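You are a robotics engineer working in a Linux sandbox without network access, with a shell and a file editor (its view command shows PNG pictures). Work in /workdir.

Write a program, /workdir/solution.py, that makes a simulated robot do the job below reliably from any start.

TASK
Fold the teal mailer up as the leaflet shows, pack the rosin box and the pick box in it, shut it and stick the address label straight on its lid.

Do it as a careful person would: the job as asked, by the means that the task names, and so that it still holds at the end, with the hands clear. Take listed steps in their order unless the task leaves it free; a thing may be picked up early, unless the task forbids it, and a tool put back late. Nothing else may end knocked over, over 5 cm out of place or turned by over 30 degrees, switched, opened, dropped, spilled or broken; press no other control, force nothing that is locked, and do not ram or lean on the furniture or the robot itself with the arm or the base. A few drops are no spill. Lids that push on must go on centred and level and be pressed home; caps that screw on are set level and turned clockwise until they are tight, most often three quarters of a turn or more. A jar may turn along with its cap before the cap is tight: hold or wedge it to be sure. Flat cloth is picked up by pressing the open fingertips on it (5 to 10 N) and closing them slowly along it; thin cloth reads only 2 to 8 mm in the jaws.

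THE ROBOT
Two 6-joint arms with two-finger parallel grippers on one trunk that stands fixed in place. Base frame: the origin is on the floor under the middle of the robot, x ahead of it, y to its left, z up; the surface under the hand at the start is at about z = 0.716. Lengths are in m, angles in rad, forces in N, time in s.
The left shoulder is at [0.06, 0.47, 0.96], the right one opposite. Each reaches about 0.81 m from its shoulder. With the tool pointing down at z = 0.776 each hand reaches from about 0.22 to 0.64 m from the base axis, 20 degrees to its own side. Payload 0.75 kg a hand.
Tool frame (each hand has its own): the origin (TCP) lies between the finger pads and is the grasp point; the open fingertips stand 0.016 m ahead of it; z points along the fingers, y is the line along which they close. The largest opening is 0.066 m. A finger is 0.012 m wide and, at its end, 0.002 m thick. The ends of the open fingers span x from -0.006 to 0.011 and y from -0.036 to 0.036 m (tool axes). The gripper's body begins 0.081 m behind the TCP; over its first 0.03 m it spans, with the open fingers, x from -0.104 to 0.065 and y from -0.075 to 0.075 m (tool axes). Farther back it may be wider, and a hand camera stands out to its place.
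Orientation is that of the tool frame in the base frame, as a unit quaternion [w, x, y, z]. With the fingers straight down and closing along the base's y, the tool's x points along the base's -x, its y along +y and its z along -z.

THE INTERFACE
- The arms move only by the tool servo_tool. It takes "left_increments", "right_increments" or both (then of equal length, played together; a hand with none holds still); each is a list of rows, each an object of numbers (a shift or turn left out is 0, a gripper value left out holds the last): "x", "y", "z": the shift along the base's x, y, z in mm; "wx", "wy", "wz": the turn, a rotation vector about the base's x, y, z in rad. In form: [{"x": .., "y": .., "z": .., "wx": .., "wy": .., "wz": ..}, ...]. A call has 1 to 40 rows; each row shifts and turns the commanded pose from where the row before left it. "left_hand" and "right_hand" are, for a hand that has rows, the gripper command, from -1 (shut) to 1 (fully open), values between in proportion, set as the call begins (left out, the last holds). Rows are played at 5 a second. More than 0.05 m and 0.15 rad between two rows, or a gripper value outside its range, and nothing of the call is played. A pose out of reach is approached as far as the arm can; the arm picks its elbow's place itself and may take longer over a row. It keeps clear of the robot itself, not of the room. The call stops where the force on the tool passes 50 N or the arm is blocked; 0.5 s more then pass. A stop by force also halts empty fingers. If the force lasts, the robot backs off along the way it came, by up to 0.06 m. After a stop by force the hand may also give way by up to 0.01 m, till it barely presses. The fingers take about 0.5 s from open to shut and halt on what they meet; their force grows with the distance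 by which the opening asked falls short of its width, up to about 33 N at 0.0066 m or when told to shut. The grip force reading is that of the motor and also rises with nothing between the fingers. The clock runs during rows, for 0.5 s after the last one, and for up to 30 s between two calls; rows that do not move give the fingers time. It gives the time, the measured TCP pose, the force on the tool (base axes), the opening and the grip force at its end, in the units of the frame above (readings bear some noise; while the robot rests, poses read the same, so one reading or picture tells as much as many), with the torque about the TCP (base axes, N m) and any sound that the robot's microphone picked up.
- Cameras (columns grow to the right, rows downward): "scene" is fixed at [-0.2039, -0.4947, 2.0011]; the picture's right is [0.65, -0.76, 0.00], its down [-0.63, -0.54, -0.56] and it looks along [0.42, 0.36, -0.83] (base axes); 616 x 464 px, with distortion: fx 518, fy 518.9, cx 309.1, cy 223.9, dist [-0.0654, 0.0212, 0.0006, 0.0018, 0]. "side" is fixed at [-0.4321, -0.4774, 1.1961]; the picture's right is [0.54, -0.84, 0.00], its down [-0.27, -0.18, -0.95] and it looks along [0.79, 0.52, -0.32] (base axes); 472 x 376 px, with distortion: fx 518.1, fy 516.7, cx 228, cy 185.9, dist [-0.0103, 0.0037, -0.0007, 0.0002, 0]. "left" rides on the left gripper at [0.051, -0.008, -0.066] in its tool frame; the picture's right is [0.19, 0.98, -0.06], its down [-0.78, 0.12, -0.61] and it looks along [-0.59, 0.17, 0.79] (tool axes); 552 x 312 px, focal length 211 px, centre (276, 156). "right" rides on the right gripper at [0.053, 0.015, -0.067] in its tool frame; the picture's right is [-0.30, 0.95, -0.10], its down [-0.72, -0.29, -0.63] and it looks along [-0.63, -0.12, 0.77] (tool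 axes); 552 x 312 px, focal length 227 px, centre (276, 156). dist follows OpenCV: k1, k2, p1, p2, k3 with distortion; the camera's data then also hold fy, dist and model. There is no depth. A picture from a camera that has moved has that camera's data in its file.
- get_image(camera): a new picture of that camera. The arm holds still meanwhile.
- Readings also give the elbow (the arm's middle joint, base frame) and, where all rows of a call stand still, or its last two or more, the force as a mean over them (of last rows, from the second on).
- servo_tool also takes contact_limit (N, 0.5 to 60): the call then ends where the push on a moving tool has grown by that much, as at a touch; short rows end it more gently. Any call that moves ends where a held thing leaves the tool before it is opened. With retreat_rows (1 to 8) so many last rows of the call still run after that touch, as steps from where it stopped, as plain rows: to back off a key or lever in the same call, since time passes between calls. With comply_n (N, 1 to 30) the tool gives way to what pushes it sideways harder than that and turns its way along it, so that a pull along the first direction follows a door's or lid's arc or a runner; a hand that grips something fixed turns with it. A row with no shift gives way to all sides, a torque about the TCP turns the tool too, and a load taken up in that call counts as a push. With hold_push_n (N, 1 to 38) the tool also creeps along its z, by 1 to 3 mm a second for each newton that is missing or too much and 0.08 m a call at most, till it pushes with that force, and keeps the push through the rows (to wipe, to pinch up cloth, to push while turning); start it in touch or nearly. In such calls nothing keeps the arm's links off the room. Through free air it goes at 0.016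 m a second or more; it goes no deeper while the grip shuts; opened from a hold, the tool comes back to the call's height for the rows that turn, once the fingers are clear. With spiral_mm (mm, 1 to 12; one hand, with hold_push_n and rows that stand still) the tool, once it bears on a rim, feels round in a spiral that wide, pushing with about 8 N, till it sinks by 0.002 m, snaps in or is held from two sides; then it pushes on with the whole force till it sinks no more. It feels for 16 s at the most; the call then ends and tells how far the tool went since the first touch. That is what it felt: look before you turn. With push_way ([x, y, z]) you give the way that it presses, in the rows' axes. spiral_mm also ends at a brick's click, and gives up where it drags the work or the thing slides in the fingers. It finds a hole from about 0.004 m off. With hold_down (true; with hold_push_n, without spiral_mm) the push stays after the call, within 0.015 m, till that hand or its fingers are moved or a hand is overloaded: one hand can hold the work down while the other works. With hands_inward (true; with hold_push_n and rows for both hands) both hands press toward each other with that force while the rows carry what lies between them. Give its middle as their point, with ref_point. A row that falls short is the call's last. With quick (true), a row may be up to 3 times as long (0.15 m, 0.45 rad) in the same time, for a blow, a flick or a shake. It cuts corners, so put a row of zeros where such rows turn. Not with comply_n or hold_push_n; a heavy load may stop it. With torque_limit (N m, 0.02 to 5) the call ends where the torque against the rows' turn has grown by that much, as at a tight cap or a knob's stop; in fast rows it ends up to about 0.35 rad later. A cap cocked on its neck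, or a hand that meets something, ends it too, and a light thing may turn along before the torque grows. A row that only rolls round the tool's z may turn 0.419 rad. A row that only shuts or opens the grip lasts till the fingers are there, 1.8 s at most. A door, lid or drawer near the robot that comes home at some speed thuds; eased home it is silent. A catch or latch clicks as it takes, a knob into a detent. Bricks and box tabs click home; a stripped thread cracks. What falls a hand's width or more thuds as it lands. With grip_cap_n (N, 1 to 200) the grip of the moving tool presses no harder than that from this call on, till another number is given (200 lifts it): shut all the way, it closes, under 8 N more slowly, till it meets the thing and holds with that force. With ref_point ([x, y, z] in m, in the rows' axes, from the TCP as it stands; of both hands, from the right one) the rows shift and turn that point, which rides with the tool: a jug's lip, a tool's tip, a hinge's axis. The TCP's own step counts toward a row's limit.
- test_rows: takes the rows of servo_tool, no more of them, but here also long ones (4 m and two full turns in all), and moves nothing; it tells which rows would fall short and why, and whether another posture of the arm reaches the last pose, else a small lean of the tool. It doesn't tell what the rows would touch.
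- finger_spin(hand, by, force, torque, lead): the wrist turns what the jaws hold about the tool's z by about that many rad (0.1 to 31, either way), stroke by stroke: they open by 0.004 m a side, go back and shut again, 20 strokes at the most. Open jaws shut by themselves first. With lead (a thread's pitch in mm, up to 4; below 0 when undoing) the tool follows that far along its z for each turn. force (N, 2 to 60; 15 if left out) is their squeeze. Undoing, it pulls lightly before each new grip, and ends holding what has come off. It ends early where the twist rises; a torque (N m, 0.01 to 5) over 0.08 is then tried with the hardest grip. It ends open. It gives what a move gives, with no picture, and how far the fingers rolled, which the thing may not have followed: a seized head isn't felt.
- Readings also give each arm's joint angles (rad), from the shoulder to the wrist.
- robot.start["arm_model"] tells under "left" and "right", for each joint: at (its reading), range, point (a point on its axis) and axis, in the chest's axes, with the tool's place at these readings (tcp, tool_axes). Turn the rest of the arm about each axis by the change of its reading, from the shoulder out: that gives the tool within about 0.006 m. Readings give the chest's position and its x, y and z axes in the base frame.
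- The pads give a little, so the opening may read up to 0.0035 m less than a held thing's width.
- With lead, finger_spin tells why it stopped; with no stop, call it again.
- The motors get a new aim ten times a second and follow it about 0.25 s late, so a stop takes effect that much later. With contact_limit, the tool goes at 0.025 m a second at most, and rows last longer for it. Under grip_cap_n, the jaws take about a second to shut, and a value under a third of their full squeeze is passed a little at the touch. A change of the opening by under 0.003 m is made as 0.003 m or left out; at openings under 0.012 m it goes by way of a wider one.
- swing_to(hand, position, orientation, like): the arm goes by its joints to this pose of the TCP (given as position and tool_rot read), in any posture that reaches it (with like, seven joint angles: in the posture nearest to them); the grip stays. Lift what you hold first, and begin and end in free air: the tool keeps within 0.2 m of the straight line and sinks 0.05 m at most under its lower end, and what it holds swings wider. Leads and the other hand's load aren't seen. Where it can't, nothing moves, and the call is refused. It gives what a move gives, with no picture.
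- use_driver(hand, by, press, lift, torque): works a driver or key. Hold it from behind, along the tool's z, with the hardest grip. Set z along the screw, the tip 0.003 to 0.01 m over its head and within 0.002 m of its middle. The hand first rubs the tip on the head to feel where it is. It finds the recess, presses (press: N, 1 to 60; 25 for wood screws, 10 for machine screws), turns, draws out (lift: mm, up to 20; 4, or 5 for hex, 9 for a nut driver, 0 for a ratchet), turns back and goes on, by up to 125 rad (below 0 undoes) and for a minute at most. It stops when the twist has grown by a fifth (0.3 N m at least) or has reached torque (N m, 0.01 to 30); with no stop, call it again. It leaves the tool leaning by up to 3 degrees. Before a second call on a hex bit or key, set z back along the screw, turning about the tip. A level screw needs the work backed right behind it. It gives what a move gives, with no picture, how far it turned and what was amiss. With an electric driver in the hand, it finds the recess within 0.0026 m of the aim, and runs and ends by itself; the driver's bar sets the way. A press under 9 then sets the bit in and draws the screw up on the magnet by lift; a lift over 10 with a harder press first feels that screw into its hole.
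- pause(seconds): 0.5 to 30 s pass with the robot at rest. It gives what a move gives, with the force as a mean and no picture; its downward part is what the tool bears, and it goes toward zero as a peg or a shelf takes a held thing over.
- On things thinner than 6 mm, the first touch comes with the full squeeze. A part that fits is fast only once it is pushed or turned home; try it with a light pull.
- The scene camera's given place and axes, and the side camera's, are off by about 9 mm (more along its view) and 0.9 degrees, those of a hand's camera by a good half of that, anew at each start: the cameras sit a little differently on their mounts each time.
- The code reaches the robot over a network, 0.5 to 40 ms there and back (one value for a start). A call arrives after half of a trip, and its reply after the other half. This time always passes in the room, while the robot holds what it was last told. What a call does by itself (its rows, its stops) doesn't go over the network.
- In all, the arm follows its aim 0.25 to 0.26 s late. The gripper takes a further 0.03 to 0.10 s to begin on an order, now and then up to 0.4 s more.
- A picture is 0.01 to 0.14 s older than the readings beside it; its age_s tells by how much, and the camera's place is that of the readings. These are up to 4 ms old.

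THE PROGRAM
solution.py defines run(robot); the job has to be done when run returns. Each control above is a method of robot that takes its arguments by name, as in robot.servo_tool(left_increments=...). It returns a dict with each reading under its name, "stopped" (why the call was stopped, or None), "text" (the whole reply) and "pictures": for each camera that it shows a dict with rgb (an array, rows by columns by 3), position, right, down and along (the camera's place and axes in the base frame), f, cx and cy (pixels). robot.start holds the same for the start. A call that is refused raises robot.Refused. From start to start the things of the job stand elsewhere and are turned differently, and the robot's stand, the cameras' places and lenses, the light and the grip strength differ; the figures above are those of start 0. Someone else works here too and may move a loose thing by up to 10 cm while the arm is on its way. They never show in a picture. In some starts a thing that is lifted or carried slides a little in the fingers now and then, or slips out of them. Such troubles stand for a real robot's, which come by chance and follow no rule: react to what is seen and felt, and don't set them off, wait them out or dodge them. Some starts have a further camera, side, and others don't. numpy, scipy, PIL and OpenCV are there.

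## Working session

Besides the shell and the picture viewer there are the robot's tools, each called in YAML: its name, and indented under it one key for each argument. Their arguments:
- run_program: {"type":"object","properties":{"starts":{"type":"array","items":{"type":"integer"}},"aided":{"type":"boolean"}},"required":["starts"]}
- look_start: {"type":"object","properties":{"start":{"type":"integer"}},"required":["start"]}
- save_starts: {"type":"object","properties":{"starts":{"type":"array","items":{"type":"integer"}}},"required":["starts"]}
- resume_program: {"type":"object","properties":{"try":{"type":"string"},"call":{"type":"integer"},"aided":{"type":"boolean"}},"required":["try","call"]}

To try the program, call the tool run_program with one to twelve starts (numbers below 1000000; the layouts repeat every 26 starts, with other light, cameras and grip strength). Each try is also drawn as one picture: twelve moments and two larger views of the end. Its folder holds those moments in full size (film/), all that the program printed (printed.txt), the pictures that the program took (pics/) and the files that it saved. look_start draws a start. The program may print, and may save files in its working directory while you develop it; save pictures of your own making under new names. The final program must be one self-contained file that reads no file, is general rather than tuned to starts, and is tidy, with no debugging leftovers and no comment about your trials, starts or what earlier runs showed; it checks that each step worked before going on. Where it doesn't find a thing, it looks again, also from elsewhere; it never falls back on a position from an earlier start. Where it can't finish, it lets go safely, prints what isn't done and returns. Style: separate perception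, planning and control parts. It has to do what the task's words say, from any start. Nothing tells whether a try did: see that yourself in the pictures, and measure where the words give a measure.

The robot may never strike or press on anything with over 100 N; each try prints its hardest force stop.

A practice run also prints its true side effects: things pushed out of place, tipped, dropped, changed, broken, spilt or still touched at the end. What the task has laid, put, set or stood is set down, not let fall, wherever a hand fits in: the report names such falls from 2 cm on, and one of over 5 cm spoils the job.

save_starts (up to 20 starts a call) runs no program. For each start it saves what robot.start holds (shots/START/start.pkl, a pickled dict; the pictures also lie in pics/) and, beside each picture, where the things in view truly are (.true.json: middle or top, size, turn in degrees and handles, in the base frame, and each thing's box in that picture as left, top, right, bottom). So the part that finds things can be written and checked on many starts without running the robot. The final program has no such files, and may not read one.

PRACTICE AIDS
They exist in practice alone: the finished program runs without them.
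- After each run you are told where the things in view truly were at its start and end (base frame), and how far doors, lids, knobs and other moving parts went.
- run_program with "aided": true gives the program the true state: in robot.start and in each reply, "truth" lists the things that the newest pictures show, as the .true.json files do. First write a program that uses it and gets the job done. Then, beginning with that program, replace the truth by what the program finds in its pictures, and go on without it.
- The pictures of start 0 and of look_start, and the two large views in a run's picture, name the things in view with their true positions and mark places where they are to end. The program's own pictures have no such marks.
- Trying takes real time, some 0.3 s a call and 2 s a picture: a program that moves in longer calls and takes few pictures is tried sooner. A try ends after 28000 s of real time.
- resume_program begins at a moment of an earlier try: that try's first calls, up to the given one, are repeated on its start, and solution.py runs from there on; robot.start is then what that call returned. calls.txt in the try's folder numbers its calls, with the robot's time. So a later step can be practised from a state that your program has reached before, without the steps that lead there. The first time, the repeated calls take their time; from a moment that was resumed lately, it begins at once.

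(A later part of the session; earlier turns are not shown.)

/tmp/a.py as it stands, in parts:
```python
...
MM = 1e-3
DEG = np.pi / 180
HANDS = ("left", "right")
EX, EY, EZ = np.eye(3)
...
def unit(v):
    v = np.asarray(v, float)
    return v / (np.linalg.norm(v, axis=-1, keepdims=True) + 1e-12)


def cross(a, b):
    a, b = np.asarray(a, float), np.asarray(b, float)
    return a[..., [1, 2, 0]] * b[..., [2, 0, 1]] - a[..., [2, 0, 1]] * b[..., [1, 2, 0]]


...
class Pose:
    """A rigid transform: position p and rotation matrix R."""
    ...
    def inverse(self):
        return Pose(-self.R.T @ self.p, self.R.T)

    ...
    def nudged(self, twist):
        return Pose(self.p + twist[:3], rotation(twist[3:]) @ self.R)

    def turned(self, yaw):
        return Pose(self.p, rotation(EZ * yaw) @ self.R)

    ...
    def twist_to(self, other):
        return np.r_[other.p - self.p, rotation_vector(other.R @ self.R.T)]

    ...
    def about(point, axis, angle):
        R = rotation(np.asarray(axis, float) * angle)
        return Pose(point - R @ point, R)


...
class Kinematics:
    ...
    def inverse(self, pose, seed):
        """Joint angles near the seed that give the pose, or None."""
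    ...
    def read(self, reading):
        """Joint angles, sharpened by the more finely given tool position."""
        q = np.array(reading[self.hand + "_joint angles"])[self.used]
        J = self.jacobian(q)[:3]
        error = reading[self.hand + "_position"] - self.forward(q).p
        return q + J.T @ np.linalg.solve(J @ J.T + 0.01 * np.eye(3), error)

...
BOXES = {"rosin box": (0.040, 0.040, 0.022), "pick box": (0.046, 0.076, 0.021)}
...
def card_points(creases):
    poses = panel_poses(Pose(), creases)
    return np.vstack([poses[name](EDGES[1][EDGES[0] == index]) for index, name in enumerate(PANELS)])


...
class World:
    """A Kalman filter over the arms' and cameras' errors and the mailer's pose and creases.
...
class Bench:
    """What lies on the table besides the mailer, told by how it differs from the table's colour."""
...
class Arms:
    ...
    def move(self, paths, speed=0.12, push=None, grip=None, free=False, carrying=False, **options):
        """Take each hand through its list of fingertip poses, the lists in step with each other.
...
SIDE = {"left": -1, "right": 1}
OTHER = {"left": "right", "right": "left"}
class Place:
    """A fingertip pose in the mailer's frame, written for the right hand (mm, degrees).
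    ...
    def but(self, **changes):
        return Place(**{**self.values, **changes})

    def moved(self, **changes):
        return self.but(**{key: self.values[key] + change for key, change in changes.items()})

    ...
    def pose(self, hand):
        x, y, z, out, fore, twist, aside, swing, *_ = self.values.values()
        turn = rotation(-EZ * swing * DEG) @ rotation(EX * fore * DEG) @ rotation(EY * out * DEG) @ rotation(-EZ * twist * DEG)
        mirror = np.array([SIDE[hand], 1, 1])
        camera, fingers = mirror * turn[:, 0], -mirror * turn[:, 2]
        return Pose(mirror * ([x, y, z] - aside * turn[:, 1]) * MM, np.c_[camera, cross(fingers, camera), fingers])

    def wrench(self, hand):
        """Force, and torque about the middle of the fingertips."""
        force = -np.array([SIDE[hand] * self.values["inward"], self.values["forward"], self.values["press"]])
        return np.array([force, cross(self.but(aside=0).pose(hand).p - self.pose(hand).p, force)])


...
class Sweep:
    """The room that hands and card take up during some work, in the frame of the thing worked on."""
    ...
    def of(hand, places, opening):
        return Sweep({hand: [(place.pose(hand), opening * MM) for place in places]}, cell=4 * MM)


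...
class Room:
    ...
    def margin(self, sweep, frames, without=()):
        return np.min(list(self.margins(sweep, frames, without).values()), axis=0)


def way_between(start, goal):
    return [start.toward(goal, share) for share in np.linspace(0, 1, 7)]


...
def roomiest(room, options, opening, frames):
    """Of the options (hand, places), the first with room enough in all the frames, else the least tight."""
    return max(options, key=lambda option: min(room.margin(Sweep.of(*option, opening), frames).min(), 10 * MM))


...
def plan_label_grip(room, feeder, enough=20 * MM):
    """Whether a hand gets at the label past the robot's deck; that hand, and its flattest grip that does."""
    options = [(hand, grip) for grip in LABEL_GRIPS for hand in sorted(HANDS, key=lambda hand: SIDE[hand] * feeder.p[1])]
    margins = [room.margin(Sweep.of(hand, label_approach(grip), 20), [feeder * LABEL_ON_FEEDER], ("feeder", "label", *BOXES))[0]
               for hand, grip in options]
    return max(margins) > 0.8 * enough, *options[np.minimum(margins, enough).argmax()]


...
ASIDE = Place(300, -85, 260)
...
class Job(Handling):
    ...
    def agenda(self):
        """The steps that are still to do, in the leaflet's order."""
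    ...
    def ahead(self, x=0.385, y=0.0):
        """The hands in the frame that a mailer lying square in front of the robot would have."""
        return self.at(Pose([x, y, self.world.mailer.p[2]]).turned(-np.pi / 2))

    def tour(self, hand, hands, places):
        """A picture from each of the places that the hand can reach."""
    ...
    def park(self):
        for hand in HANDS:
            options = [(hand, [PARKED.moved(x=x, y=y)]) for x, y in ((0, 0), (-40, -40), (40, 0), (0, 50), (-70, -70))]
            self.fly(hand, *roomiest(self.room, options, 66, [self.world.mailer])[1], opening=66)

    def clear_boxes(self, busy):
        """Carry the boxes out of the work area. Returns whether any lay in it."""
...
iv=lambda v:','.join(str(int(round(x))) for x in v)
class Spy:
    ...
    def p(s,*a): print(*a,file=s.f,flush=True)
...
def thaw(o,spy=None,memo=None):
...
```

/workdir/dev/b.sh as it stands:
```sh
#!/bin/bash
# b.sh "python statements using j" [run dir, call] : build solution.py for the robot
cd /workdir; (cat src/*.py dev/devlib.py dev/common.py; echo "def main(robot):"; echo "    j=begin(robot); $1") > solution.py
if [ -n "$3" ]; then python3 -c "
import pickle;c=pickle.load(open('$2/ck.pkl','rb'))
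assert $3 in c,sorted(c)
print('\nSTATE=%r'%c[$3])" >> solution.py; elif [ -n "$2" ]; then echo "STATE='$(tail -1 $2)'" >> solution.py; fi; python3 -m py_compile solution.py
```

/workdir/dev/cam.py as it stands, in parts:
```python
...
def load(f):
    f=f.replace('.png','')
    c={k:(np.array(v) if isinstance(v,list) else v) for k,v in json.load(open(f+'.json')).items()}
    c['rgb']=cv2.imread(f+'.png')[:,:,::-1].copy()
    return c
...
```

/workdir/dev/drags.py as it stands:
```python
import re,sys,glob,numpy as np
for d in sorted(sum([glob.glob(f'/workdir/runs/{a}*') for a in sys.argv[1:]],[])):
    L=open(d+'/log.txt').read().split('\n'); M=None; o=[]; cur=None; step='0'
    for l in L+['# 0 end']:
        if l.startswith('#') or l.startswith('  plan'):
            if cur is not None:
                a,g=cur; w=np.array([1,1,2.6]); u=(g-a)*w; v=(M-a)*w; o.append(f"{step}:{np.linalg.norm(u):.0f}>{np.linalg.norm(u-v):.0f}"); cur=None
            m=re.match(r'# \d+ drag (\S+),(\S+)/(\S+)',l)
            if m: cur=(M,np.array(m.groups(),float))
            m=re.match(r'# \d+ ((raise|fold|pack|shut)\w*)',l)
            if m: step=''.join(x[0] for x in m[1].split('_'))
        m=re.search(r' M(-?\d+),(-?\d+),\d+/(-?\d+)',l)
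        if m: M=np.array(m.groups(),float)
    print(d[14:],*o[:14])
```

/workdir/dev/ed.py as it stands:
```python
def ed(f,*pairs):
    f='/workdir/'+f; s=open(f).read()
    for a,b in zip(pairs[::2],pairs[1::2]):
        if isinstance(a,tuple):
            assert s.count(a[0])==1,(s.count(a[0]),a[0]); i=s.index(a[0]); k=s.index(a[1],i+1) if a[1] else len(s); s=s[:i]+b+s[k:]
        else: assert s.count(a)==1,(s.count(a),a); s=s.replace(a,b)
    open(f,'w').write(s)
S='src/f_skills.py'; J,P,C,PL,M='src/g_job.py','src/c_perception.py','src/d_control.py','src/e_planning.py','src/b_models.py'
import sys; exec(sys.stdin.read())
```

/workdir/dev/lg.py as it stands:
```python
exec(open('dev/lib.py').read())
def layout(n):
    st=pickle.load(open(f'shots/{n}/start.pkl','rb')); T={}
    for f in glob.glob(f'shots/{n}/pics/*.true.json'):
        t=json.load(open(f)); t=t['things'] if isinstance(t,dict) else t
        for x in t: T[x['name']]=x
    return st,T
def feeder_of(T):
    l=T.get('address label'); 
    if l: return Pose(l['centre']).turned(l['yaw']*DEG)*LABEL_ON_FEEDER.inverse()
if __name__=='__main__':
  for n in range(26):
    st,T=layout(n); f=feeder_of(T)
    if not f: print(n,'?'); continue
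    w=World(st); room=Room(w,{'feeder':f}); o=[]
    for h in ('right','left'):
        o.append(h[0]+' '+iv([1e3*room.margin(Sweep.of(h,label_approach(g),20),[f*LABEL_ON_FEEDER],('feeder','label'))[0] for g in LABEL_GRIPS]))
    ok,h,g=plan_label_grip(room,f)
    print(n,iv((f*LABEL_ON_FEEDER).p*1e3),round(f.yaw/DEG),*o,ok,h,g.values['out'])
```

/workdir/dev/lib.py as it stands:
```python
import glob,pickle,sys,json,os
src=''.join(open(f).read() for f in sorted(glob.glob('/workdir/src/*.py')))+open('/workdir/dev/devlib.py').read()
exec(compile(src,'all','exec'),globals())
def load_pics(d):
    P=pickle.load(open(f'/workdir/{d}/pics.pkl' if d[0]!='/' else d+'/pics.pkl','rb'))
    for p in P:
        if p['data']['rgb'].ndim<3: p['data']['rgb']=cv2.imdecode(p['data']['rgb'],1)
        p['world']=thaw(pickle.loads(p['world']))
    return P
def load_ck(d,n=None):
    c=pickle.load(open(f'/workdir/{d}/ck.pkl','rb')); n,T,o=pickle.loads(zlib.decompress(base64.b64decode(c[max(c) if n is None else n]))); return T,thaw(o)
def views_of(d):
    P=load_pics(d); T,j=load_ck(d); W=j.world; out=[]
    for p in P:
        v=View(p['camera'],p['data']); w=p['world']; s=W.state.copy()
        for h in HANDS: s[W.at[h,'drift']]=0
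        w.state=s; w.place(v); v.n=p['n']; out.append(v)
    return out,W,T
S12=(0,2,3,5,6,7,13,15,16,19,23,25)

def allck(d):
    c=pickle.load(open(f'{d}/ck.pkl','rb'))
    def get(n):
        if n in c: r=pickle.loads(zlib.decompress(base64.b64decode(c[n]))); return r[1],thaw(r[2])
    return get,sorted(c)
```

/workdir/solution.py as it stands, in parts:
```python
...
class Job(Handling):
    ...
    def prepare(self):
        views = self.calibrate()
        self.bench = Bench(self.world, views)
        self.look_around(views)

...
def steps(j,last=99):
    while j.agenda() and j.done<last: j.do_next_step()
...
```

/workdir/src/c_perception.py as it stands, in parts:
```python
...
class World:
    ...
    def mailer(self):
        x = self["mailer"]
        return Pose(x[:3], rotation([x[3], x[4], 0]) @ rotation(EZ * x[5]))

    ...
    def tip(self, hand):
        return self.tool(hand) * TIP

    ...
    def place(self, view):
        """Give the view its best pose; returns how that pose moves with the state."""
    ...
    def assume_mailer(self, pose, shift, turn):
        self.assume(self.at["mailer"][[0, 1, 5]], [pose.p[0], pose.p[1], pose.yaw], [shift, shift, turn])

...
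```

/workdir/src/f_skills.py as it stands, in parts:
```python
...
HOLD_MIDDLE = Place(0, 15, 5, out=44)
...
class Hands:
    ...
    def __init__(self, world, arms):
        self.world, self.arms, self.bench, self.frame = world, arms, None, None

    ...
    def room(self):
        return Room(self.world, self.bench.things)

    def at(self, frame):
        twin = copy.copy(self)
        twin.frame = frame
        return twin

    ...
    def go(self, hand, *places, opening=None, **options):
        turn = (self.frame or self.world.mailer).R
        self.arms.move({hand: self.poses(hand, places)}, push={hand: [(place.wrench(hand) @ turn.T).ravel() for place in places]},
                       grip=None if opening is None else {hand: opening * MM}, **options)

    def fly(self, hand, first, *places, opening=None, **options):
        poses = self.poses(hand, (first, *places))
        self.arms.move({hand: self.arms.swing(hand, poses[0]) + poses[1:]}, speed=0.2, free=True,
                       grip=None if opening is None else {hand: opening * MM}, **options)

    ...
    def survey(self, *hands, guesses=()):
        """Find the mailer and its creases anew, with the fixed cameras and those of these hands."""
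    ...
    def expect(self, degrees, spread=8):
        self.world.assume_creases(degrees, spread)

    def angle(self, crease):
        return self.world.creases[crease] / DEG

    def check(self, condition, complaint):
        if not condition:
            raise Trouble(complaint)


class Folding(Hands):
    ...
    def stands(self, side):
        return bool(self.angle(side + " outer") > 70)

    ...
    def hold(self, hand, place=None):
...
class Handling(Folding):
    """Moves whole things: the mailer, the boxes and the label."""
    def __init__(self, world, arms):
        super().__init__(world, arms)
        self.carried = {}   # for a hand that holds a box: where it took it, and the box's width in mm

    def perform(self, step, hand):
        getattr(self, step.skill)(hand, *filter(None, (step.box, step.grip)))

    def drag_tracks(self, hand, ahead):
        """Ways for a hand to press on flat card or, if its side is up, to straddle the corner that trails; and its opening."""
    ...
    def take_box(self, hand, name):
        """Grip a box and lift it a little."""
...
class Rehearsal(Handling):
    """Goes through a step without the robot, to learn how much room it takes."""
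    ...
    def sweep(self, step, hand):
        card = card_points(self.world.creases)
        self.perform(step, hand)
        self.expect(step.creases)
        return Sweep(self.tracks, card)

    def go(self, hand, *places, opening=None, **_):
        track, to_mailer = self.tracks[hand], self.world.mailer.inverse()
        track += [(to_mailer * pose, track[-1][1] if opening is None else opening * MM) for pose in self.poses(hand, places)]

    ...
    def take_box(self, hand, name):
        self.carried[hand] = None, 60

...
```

```bash
cd /workdir && python3 dev/ed.py <<'E'
ed(S,'''PARKED = Place(''','''ASIDE = Place(300, -85, 260)
PARKED = Place(''',
'''    def poses(self, hand, places):''','''    def ahead(self, x=0.385, y=0.0):
        """The hands in the frame that a mailer lying square in front of the robot would have."""
        return self.at(Pose([x, y, self.world.mailer.p[2]]).turned(-np.pi / 2))

    def poses(self, hand, places):''',
'''    def point(self, hand, place):
        """Where''','''    def give_way(self, hand, frame):
        """Draw an idle hand aside, if the other would meet it when working in the frame."""
        outward = 0.26 - SIDE[hand] * frame.p[1]
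        if outward > -SIDE[hand] * self.world.tip(hand).p[1]:
            self.ahead().fly(hand, ASIDE.but(x=outward / MM))

    def point(self, hand, place):
        """Where''',
'''        self.go(hand, place, place.but(press=press), speed=0.04)
        for _ in range(2):''','''        self.go(hand, place, place.but(press=press), speed=0.04)
        self.check(self.point(hand, place)[2] < place.values["z"] + 12, "the holding hand met something on its way down")
        for _ in range(2):''',
'''        self.hold(OTHER[hand], HOLD_MIDDLE)
        self.fly(hand, hook.moved(z=60), opening=66)
''','''        self.fly(hand, hook.moved(x=45, z=60), opening=66)
        self.hold(OTHER[hand], HOLD_MIDDLE)
        self.fly(hand, hook.moved(z=60))
''',
("    def drag_tracks(self, hand, ahead):","    def take_box(self, hand, name):"),'''    def drag_tracks(self, hand, ahead):
        """The ways in which a hand can take the mailer along, each ending in touch with it; and the hand's opening.

        It presses on flat card. If that slips, or its side is up, it pushes in a notch or astride the corner that trails.
        """
        def sideways(spots, x, y):
            return [[spot.moved(x=x + 60 * (spot.values["z"] > 0), y=y, z=70).but(press=0, inward=0),
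                     spot.moved(x=x, y=y).but(inward=0), spot] for spot in spots]

        back, curled = self.angle("back"), self.angle(hand + " outer") + self.angle(hand + " inner") > 15
        if self.stands(hand):
            corners = ([Place(95, -5, z, out=out, twist=33, aside=30, inward=2) for z, out in ((22, 45), (34, 33))] if ahead > 0 else
                       [Place(82, 31, z, out=out, swing=-25, inward=2) for z, out in ((44, 64), (54, 58))])
            return sideways(corners, 10, -10 * ahead), 60
        if self.fingers_slip and back < 10:
            return sideways([Place(110, 122, -1.5, out=out, twist=twist, press=3, inward=1)
                             for out in (0, 12) for twist in (90, 130, -90)], 18, 5), 0
        if self.fingers_slip and not curled:
            return sideways([Place(208, -34 * ahead, -1.5, twist=twist * ahead, press=3, inward=1) for twist in (45, -135)], 9, -9 * ahead), 50
        if curled:
            spots = [(80, -20, -90)]
        elif back < 10:
            spots = [(x, y, twist) for x, y in ((135, 0), (135, 35), (190, 0), (190, 35), (112, 85), (100, 165)) for twist in (90, 130, -90)]
        else:
            spots = [(145, -18, -90), *[(195, -25, twist) for twist in (-90, 90, 130, -130)], (205, 5, 90), (205, 5, 130)]
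            spots += [(165, 30, 90), (165, 30, 130)] * (back < 50)
        spots = [Place(x, y, 1.5, twist=twist, fore=fore) for fore in (0, 15) for x, y, twist in spots]
        return [[spot.but(z=130, x=spot.values["x"] if back < 10 else 210), spot.but(z=85), spot.but(z=12), spot.but(press=6)]
                for spot in spots], 0

    def drag(self, goal):
        """Slide the mailer over the table with both hands."""
        stations, tracks, paths, pushes = way_between(self.world.mailer, goal), {}, {}, {}
        for hand in HANDS:
            shift = (stations[0].inverse() * goal)(SIDE[hand] * 50 * MM * EX * (not self.stands(hand)))
            options, opening = self.drag_tracks(hand, 1 if shift[1] > -3 * MM else -1)
            _, (*tracks[hand], spot) = roomiest(self.room, [(hand, track) for track in options], opening, stations, DRAG_ROOM)
            upright = [station * spot.pose(hand) for station in stations]
            way, lean = unit(upright[-1].p - upright[0].p), 5 * DEG * (spot.values["z"] > 0)
            paths[hand] = [pose.nudged(np.r_[0, 0, 0, cross(EZ, way) * lean]) for pose in upright[:1] * 2 + upright]
            pull = 0.3 + 0.5 * spot.values["press"]
            bearing = [(spot.wrench(hand) @ station.R.T).ravel() for station in stations]
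            pushes[hand] = [np.zeros(6), bearing[0], *(bearing + np.r_[pull * way, 0, 0, 0])]
            self.fly(hand, *tracks[hand], opening=opening)
        self.arms.move(paths, speed=0.06, push=pushes)
        self.world.assume_mailer(goal, 6 * MM, 0.04)
        self.arms.move({hand: paths[hand][-1:] + self.poses(hand, track[::-1]) for hand, track in tracks.items()})

''')
E
grep -n "def card_points" -A14 src/c_perception.py; grep -n "def find_mailer" -A45 src/c_perception.py; grep -n "def search_mailer" -A30 src/c_perception.py
```

```text
122:def card_points(creases):
123-    poses = panel_poses(Pose(), creases)
124-    return np.vstack([poses[name](EDGES[1][EDGES[0] == index]) for index, name in enumerate(PANELS)])
125-
126-
127-def card_hits(poses, origin, targets):
128-    """For rays from origin through the targets: how far (target = 1) each meets card, else infinity."""
129-    nearest = np.full(len(targets), np.inf)
130-    for name, panel in PANELS.items():
131-        to_flat = poses[name].inverse()
132-        start = to_flat(origin)
133-        rays = to_flat(targets) - start
134-        reach = -start[2] / np.where(np.abs(rays[:, 2]) < 1e-9, 1e-9, rays[:, 2])
135-        hits = start[:2] + reach[:, None] * rays[:, :2]
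136-        corners = panel.outline[:, :2]
388:    def find_mailer(self, views, guesses):
389-        """Fit the mailer as it is believed to be or, if that does clearly better, with one of the guesses at its creases.
390-
391-        Returns whether it looks like the pictures then.
392-        """
393-        before, trials = (self.state, self.cov), []
394-        for guess in ({}, *guesses):
395-            self.state, self.cov = copy.deepcopy(before)
396-            self.assume_creases(guess, 12)
397-            self.place_all(views)
398-            self.search_mailer(views)
399-            good, sought = np.sum([self.see_mailer(view) for view in views], axis=0)
400-            teal = self.cover(self.place_all(views)).sum() / len(views)
401-            trials.append(((0.95 if guess else 1) * good - sought / 3 + 4000 * teal, self.state, self.cov))
402-        _, self.state, self.cov = max(trials, key=lambda trial: trial[0])
403-        votes = self.cover(self.place_all(views))
404-        return votes[votes > 0].sum() > 0.7 * np.abs(votes).sum()
405-
406-
407-class Chart:
408-    """A grid of cells in the x-y plane of a pose, onto which pictures are laid."""
409-
410-    def __init__(self, pose, reach, cell):
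411-        self.cell = cell
412-        self.xs, self.ys = (np.arange(-round(r / cell), round(r / cell) + 1) * cell for r in reach)
413-        self.points = pose(np.stack(np.meshgrid(self.xs, self.ys, 0), axis=-1)[:, :, 0])
414-
415-    @staticmethod
416-    def level(height):
417-        return Chart(Pose([0.45, 0, height]), (0.5, 0.76), 4 * MM)
418-
419-    def lay(self, view, image):
420-        return view.sample(image.astype(np.float32), view.project(self.points)) * view.shows(self.points)
421-
422-    def edges(self, view):
423-        """How plainly the picture's colour steps along x, and along y."""
424-        colours = np.array([self.lay(view, channel) for channel in np.moveaxis(np.sqrt(view.rgb), 2, 0)])
425-        steps = np.linalg.norm(np.gradient(colours, axis=(2, 1)), axis=1) * view.shows(self.points, 8)
426-        return np.clip(steps - steps[::-1], 0, 1) ** 0.5
427-
428-    def match(self, layers, yaws):
429-        """The best score and pose of a pattern; each layer pairs evidence with weighted outlines."""
430-        half = int(max(np.abs(outline).max() for _, parts in layers for outline, _ in parts) * 1.42 / self.cell)
431-        best = (-np.inf, None)
432-        for yaw in yaws:
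433-            scores = 1
329:    def search_mailer(self, views):
330-        """Move the mailer and its unsure creases to where its silhouette covers the teal best."""
331-        spreads = np.sqrt(np.diag(self.cov))
332-        unsure = [i for i in self.at["creases"] if spreads[i] > 5 * DEG]
333-        index = np.r_[self.at["mailer"][[0, 1, 5]], unsure].astype(int)
334-        scale, expected = np.r_[0.03, 0.03, 0.15, spreads[unsure]], self.state[index]
335-
336-        def worth(offsets):
337-            self.state[index] = expected + offsets * scale
338-            self.state[unsure] = self.state[unsure].clip(-45 * DEG, 105 * DEG)
339-            return self.cover(views).sum() - 0.004 * np.log1p(offsets ** 2).sum()
340-
341-        shifts = np.linspace(-4, 4, 7)
342-        best = max((np.r_[x, y, np.zeros(len(index) - 2)] for x in shifts for y in shifts), key=worth)
343-        for steps in ((0.5, 1, 2, 3, 4), (0.5, 1, 2), (0.25, 0.5, 1, 2, 3), (0.15, 0.4), (0.08, 0.25), (0.05, 0.15)):
344-            for way in np.eye(len(index)):
345-                best = max((best + step * way for step in np.r_[0, steps, np.negative(steps)]), key=worth)
346-        worth(best)
347-        self.assume(index, self.state[index], np.r_[7 * MM, 7 * MM, 0.04, np.full(len(unsure), 4.9 * DEG)])
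348-
349-    def see_mailer(self, view, least_share=0.3):
350-        """Fit everything to the mailer's outline against what lies behind it."""
351-        owners, flat_points, flat_tangents, flat_outwards = EDGES
352-        signal, tealness = view.teal_excess, view.tealness
353-        inside, outside = tealness > 0.1, (tealness < 0) & (view.brightness > 70)
354-
355-        def measure(reach_of):
356-            camera_motion = self.place(view)
357-            poses = panel_poses(self.mailer, self.creases)
358-            turns = np.array([poses[name].R for name in PANELS])[owners]
359-            points = np.einsum("nij,nj->ni", turns, flat_points) + np.array([poses[name].p for name in PANELS])[owners]
```

```bash
cd /workdir && python3 dev/ed.py <<'E'
ed(S,("    def drag_tracks(self, hand, ahead):","    def take_box(self, hand, name):"),'''    def drag_tracks(self, hand, ahead):
        """The ways in which a hand can take the mailer along, and its opening. Each ends with where it lands and where it bears.

        It presses on flat card. If that slips, or its side is up, it pushes in a notch or astride the corner that trails.
        """
        def beside(spot, x, y):
            return [*[spot.moved(x=x, y=y, z=z) for z in (100, 14, 0)], spot.but(press=3, inward=1)]

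        def on_top(spot):
            return [spot.but(z=130) if back < 10 else spot.but(x=210, z=130), spot.but(z=85), spot.but(z=12), spot, spot.but(press=6)]

        back, curled = self.angle("back"), self.angle(hand + " outer") + self.angle(hand + " inner") > 15
        if self.stands(hand):
            corners = ([Place(95, -5, z, out=out, twist=33, aside=30, inward=2) for z, out in ((22, 45), (34, 33))] if ahead > 0 else
                       [Place(82, 31, z, out=out, swing=-25, inward=2) for z, out in ((44, 64), (54, 58))])
            return [[corner.moved(x=70, y=-10 * ahead, z=60), corner.moved(x=10, y=-10 * ahead), corner, corner] for corner in corners], 60
        if self.fingers_slip and back < 10:
            return [beside(Place(110, 122, -1.5, out=out, twist=twist), 18, 5) for out in (0, 12) for twist in (90, 130, -90)], 0
        if self.fingers_slip and not curled:
            return [beside(Place(208, -34 * ahead, -1.5, twist=twist * ahead), 9, -9 * ahead) for twist in (45, -135)], 50
        if curled:
            spots = [(80, -20, -90)]
        elif back < 10:
            spots = [(x, y, twist) for x, y in ((135, 0), (135, 35), (190, 0), (190, 35), (112, 85), (100, 165)) for twist in (90, 130, -90)]
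        else:
            spots = [(145, -18, -90), *[(195, -25, twist) for twist in (-90, 90, 130, -130)], (205, 5, 90), (205, 5, 130)]
            spots += [(165, 30, twist) for twist in (90, 130) if back < 50]
        return [on_top(Place(x, y, 1.5, twist=twist, fore=fore)) for fore in (0, 15) for x, y, twist in spots], 0

    def drag(self, goal):
        """Slide the mailer over the table with both hands, and look how well it has followed."""
        stations, tracks, paths, pushes = way_between(self.world.mailer, goal), {}, {}, {}
        for hand in HANDS:
            shift = (stations[0].inverse() * goal)(SIDE[hand] * (0 if self.stands(hand) else 50 * MM) * EX)
            options, opening = self.drag_tracks(hand, 1 if shift[1] > -3 * MM else -1)
            _, (*tracks[hand], spot) = roomiest(self.room, [(hand, track) for track in options], opening, stations, DRAG_ROOM)
            upright = [station * spot.pose(hand) for station in stations]
            way, lean = unit(upright[-1].p - upright[0].p), 5 * DEG if spot.values["z"] > 0 else 0
            paths[hand] = [pose.nudged(np.r_[0, 0, 0, cross(EZ, way) * lean]) for pose in self.poses(hand, tracks[hand][-1:] * 2) + upright]
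            pull = 0.3 + 0.5 * spot.values["press"]
            bearing = [(spot.wrench(hand) @ station.R.T).ravel() for station in stations]
            pushes[hand] = [np.zeros(6), bearing[0], *(bearing + np.r_[pull * way, 0, 0, 0])]
            self.fly(hand, *tracks[hand][:-1], opening=opening)
        self.arms.move(paths, speed=0.06, push=pushes)
        self.world.assume_mailer(goal, 6 * MM, 0.04)
        self.arms.move({hand: paths[hand][-1:] + self.poses(hand, track[::-1]) for hand, track in tracks.items()})
        self.park()
        self.survey(*HANDS)
        self.fingers_slip |= apart(self.world.mailer, goal) > max(0.5 * apart(stations[0], goal), 15 * MM)

''',
'''        self.carried = {}   # for a hand that holds a box: where it took it, and the box's width in mm
''','''        self.carried = {}   # for a hand that holds a box: where it took it, and the box's width in mm
        self.fingers_slip = False   # whether the table has turned out to grip the card better than the fingertips do
''',
'''np.linalg.norm(before.twist_to(self.world.mailer) * [1, 1, 0, 0, 0, 0.15]) < 25 * MM''','''apart(before, self.world.mailer) < 25 * MM''',
'''    def give_way(self''','''    def park(self):
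        for hand in HANDS:
            options = [(hand, [PARKED.moved(x=x, y=y)]) for x, y in ((0, 0), (-40, -40), (40, 0), (0, 50), (-70, -70))]
            self.fly(hand, *roomiest(self.room, options, 66, [self.world.mailer], 10 * MM)[1], opening=66)

    def give_way(self''',
'''        self.check(name in things, f"the {name} is not in sight")
''','''        self.check(name in things, f"the {name} is not in sight")
        self.give_way(OTHER[hand], things[name])
''',
'''        self.check("feeder" in self.bench.things, "the label is not in sight")
''','''        self.check("feeder" in self.bench.things, "the label is not in sight")
        self.give_way(OTHER[hand], self.bench.things["feeder"])
''',
'''        card = card_points(self.world.creases)
        self.perform(step, hand)
        self.expect(step.creases)
        return Sweep(self.tracks, card)
''','''        card = card_points(self.world.creases)
        self.perform(step, hand)
        self.expect(step.creases)
        return Sweep(self.tracks, card)

    def drag_sweeps(self, hand):
        tracks, opening = self.drag_tracks(hand, 1)
        return [Sweep.of(hand, track[-1:], opening) for track in tracks]
''',
('def rehearse(world, steps):','    return sweeps\n'),'''def rehearse(world, steps):
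    """For each of the steps in turn: its sweep for each hand that may do it; and each hand's sweeps in sliding the mailer before it."""
    sweeps, drags = [], []
    for step in steps:
        tries = {hand: Rehearsal(world) for hand in step.hands}
        drags.append([tries[step.hands[0]].drag_sweeps(hand) for hand in HANDS])
        sweeps.append({hand: tries[hand].sweep(step, hand) for hand in step.hands})
        world = tries[step.hands[0]].world
''','    return sweeps\n','    return sweeps, drags\n',
'for bias in (0.4, 0.8, 0.6):','for bias in (0.4, 0.8, 0.6, 0.5):')
ed(PL,'''def plan_stations(room, sweeps):
    """Where the mailer should lie for each of the coming steps (None: where it is), and which hand does it.

    sweeps: for each step, its sweep for each hand that may do it. Tight places are weighed against more sliding.
    """
''','''def apart(pose, other):
    """How far the mailer's edges are from each other in two poses."""
    return np.linalg.norm(pose.twist_to(other) * [1, 1, 0, 0, 0, 0.15])


DRAG_ROOM = 22 * MM


def plan_stations(room, sweeps, drags):
    """Where the mailer should lie for each of the coming steps (None: where it is), and which hand does it.

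    For each step, sweeps has its sweep for each hand that may do it, and drags has each hand's choice of sweeps
    in sliding the mailer before it. Tight places are weighed against more sliding.
    """
    def tightness(margins, enough):
        return (np.maximum(enough - np.max(margins, axis=0), 0) / (9 * MM)) ** 2

''',
'''    for options in sweeps[::-1]:
        margins = np.array([room.margin(sweep, stations, BOXES) for sweep in options.values()])
        total = sliding + cost + awkward + (np.maximum(16 * MM - margins.max(axis=0), 0) / (9 * MM)) ** 2
''','''    for options, choices_of_hands in zip(sweeps[::-1], drags[::-1]):
        margins = np.array([room.margin(sweep, stations, BOXES) for sweep in options.values()])
        cramped = sum(tightness([room.margin(sweep, stations, BOXES) for sweep in choice], DRAG_ROOM) for choice in choices_of_hands)
        total = sliding + (sliding > 0) * (cramped + cramped[:, None]) + cost + awkward + tightness(margins, 16 * MM)
''',
'''def roomiest(room, options, opening, frames):''','''def roomiest(room, options, opening, frames, enough):''',
'''frames).min(), 10 * MM))''','''frames).min(), enough))''',
'''    return max(margins) > 0.8 * enough, *options[np.minimum(margins, enough).argmax()]
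''','''    return max(margins) > 0.8 * enough, *options[np.minimum(margins, enough).argmax()]


def plan_nudge(room, hand, feeder):
    """The poses through which a push on its near corner swings the feeder: a little beyond the first where the label can be taken."""
    arc = [feeder * Pose.about(-0.16 * SIDE[hand] * EX, EZ, SIDE[hand] * angle * DEG) for angle in range(0, 23, 2)]
    return arc[:4 + next((i for i, pose in enumerate(arc) if plan_label_grip(room, pose)[0]), len(arc))]
''')
ed(S,'''        arc = [feeder * Pose.about(-0.16 * SIDE[hand] * EX, EZ, SIDE[hand] * angle * DEG) for angle in range(0, 17, 4)]
''','''        arc = plan_nudge(self.room, hand, feeder)
''')
ed(J,'ASIDE = Place(300, -85, 260)\n','',('    def ahead(self','    def tour('),'',('    def park(self','    def clear_boxes('),'',
'''        sweeps = rehearse(self.world, steps)''','''        sweeps, drags = rehearse(self.world, steps)''','plan_stations(self.room, sweeps)','plan_stations(self.room, sweeps, drags)',
'''                self.drag(goal)
                self.park()
                self.survey(*HANDS)
''','''                self.drag(goal)
''')
E
cat dev/tplan.py | head -40; python3 dev/hh.py | grep -A4 "front wall right"
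```

```text
import sys; sys.path.insert(0,'/workdir/dev')
from lay import *
B={n:thaw(b) for n,b in pickle.load(open('/tmp/bench.pkl','rb')).items()}
t0=time.time(); r=Rehearsal(B[0].world); SW=[]
for st,hs in STEPS:
    rs={h:Rehearsal(r.world) for h in hs}; SW.append({h:rs[h].sweep(st,h) for h in hs}); r=rs[hs[0]]
print(time.time()-t0,[len(s.points) for d in SW for s in d.values()])
for n in map(int,sys.argv[1:]) if sys.argv[1:] else S12:
    b=B[n]; R=Room(b.world,b.things); t0=time.time()
    F=[Pose([x,y,b.world.mailer.p[2]],rotation(EZ*a*DEG)) for x in np.arange(.31,.435,.015) for y in np.arange(-.12,.125,.02) for a in range(-114,-65,8)]
    M=np.array([np.max([R.margin(s,F,BOXES) for s in d.values()],0) for d in SW]); k=M.min(0).argmax(); o=[]
    for d in SW:
        h=max(d,key=lambda h:R.margin(d[h],[F[k]],BOXES)); m=R.margins(d[h],[F[k]],BOXES); w=min(m,key=m.get); o.append(f'{h[0].upper()}{m[w][0]*1e3:.0f}{w[:2]}')
    print(n,iv(F[k].p[:2]*1e3),round(F[k].yaw/DEG),*o,'| best',iv(M.max(1)*1e3),f'{time.time()-t0:.0f}s')
raise the front wall right
   26 mm right at 55,-26,57 part -72,-25,-109 other at 0,15,5 raise_front_wall 1608
   26 mm right at 55,-26,57 part -72,-25,-109 other at 0,15,5 raise_front_wall 1610
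raise the front wall left
   26 mm left at -55,-26,57 part -72,25,-109 other at 0,15,5 raise_front_wall 1608
--
fold the front wall right
fold the front wall left
fold the left ears in left
fold the right ears in right
roll the left side wall in left
```

```bash
cd /workdir && cat > dev/plans.py <<'E'
__name__='x'; exec(open('dev/lg.py').read())
import re as _re
def leaflet(n):
    for d in glob.glob('shots/*'):
        if int(d[6:])%26==n:
            t=layout(d[6:])[1].get('mailer leaflet')
            if t: return t['centre'],t['yaw']
KNOWN={2:([.649,.289],-116),24:([.637,.4],-95),8:([.575,.477],-82),10:([.557,.493],-95),7:([.536,.46],-88),1:([.696,.435],-100)}
B={n:thaw(b) for n,b in pickle.load(open('dev/bench.pkl','rb')).items()}
def job(n):
    st,T=layout(n); w=World(st); m=T['teal mailer']; w.assume_mailer(Pose(m['centre']).turned(m['yaw']*DEG),.001,.001)
    j=Job.__new__(Job); Handling.__init__(j,w,None); j.done=0; j.bench=Bench.__new__(Bench); j.bench.things={'feeder':feeder_of(T)}
    if n in B: j.bench.things.update({k:v for k,v in B[n].things.items() if k in('stand','wall')})
    else:
        l=KNOWN.get(n) or leaflet(n)
        if l: j.bench.things['stand']=Pose([*l[0][:2],m['centre'][2]]).turned(l[1]*DEG)*Pose([0,.025,0])
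    return j
def show(n):
    j=job(n); t0=time.time(); sw,dr=rehearse(j.world,j.agenda()); t1=time.time(); plan=plan_stations(j.room,sw,dr); o=[]; here=j.world.mailer
    for (s,h),opt,d in zip(plan,sw,dr):
        if s: o.append(f"[{iv(s.p[:2]*1e3)}/{s.yaw/DEG:.0f} d{iv(1e3*np.min([np.max([j.room.margin(x,[here,s],BOXES) for x in c],0) for c in d],0))}]"); here=s
        m=j.room.margins(opt[h],[here],BOXES); k=min(m,key=m.get); o.append(h[0].upper()+(f'{m[k][0]*1e3:.0f}{k[:2]}' if m[k][0]<.012 else ''))
    print(n,'' if 'stand' in j.bench.things else '(no stand)',*o,f'{t1-t0:.1f}+{time.time()-t1:.1f}s',flush=True)
if sys.argv[0].endswith('plans.py'):
    for n in map(int,sys.argv[1:]) if sys.argv[1:] else range(26): show(n)
E
python3 dev/plans.py
```

```text
0  [385,20/-90 d49,74] R11ri R L L L R L R R L L R L L R R L 0.4+4.6s
1  L R L [385,0/-90 d46,65] L L R L R R L L R L L R R L 0.4+4.3s
2  [355,-60/-82 d39,75] L R R [385,20/-82 d40,52] R L-1ro [385,0/-90 d52,65] R L R R L R R L L R R L 0.4+5.0s
3  [385,20/-90 d68,74] R11ri L L9st L L R L R R L L R L L R R L 0.4+5.1s
4 (no stand) [385,20/-90 d61,74] R11ri L L L L R L R R L L R L L R R L 0.4+3.8s
5  [370,-40/-90 d71,74] L12le L R [385,0/-90 d55,65] L L R L R R L L R L L R R L 0.4+5.1s
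6  [325,-100/-82 d68,68] L [370,-120/-90 d50,51] R R R L [370,0/-90 d40,59] R L R R L R R [355,0/-82 d46,37] L L R R L 0.4+4.6s
7  [355,40/-98 d66,62] R12ri L R [370,-20/-90 d54,58] R L R11ri L [340,0/-90 d43,38] R R R L R L L R R L 0.4+5.1s
8  [370,0/-98 d61,72] L L R [385,0/-90 d49,65] L L R L R R L L R L L R R L 0.4+4.4s
9 (no stand) [385,20/-90 d73,74] R11ri L L L L R L R R L L R L L R R L 0.4+3.7s
10  [370,20/-90 d75,71] R8ri L R L L10st R L R L L L R L12st L R R L 0.4+4.4s
11 (no stand) [385,20/-90 d75,74] R11ri L L L L R L R R L L R L L R R L 0.4+3.9s
12  [385,60/-98 d71,72] L L R [385,20/-90 d56,61] R L R L R L L L R L L R R L 0.4+4.5s
13  [355,60/-98 d60,77] R L [325,40/-90 d55,52] L [415,80/-90 d43,55] L L R [355,40/-90 d55,44] L R R L L [385,100/-90 d40,40] R L L R R L 0.4+5.0s
14 (no stand) [385,20/-90 d54,74] R11ri L L L L R L R R L L R L L R R L 0.4+3.7s
15  [355,20/-82 d75,67] R12ri R L [400,60/-90 d46,57] L L R [355,40/-90 d57,48] L R R L L R L L R R L 0.4+4.9s
16  [355,80/-98 d69,59] R L R [370,20/-90 d46,53] R L8fe R12fe [355,40/-90 d53,44] L R L L L R L L R R L 0.4+4.8s
17 (no stand) L [385,40/-90 d52,65] L L R L R L R9ri L L R R L L R R L 0.4+3.8s
18  [385,20/-98 d72,72] L L R [400,20/-90 d52,57] R L R L R L L R R L L R R L 0.4+4.3s
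19  [385,80/-98 d74,69] L L R L L [370,100/-82 d52,38] R L [400,20/-82 d52,36] R L L R R L5fe L R L R 0.4+4.2s
20 (no stand) [385,20/-90 d69,74] R11ri L L L L R L R L L R R L L R R L 0.4+3.8s
21 (no stand) [370,40/-90 d49,74] R12ri L L R L8le R L R12fe L L L R L L R R L 0.4+3.7s
22  [370,20/-90 d70,71] R8ri L R L L11le R L R L L L R L L R R L 0.4+4.3s
23  [400,40/-98 d69,79] R R R R L R12fe [400,20/-90 d63,54] L R L L R R L12fe L R L R 0.4+4.6s
24  [355,0/-106 d56,74] L [370,0/-90 d57,68] L R L L R L R R L L R L L R R L 0.3+4.0s
25  [355,0/-74 d58,62] R R [310,80/-90 d33,44] R [370,-20/-106 d35,43] R L [370,40/-90 d43,55] R L R L L R R [355,20/-90 d41,42] L L R R L 0.3+3.9s
```

```bash
cd /workdir && cat > /tmp/x.py <<'E'
def X(j):
    j.prepare(); j.fingers_slip=True; steps(j,1)
    for d in ((-20,20,0),(25,0,8),(0,-30,-10),(-5,10,2)):
        m=j.world.mailer; j.drag(Pose(m.p+[d[0]*MM,d[1]*MM,0],m.R).turned(d[2]*DEG))
E
dev/b.sh "X(j)"; cat /tmp/x.py >> solution.py
```

```text
(no output)
```

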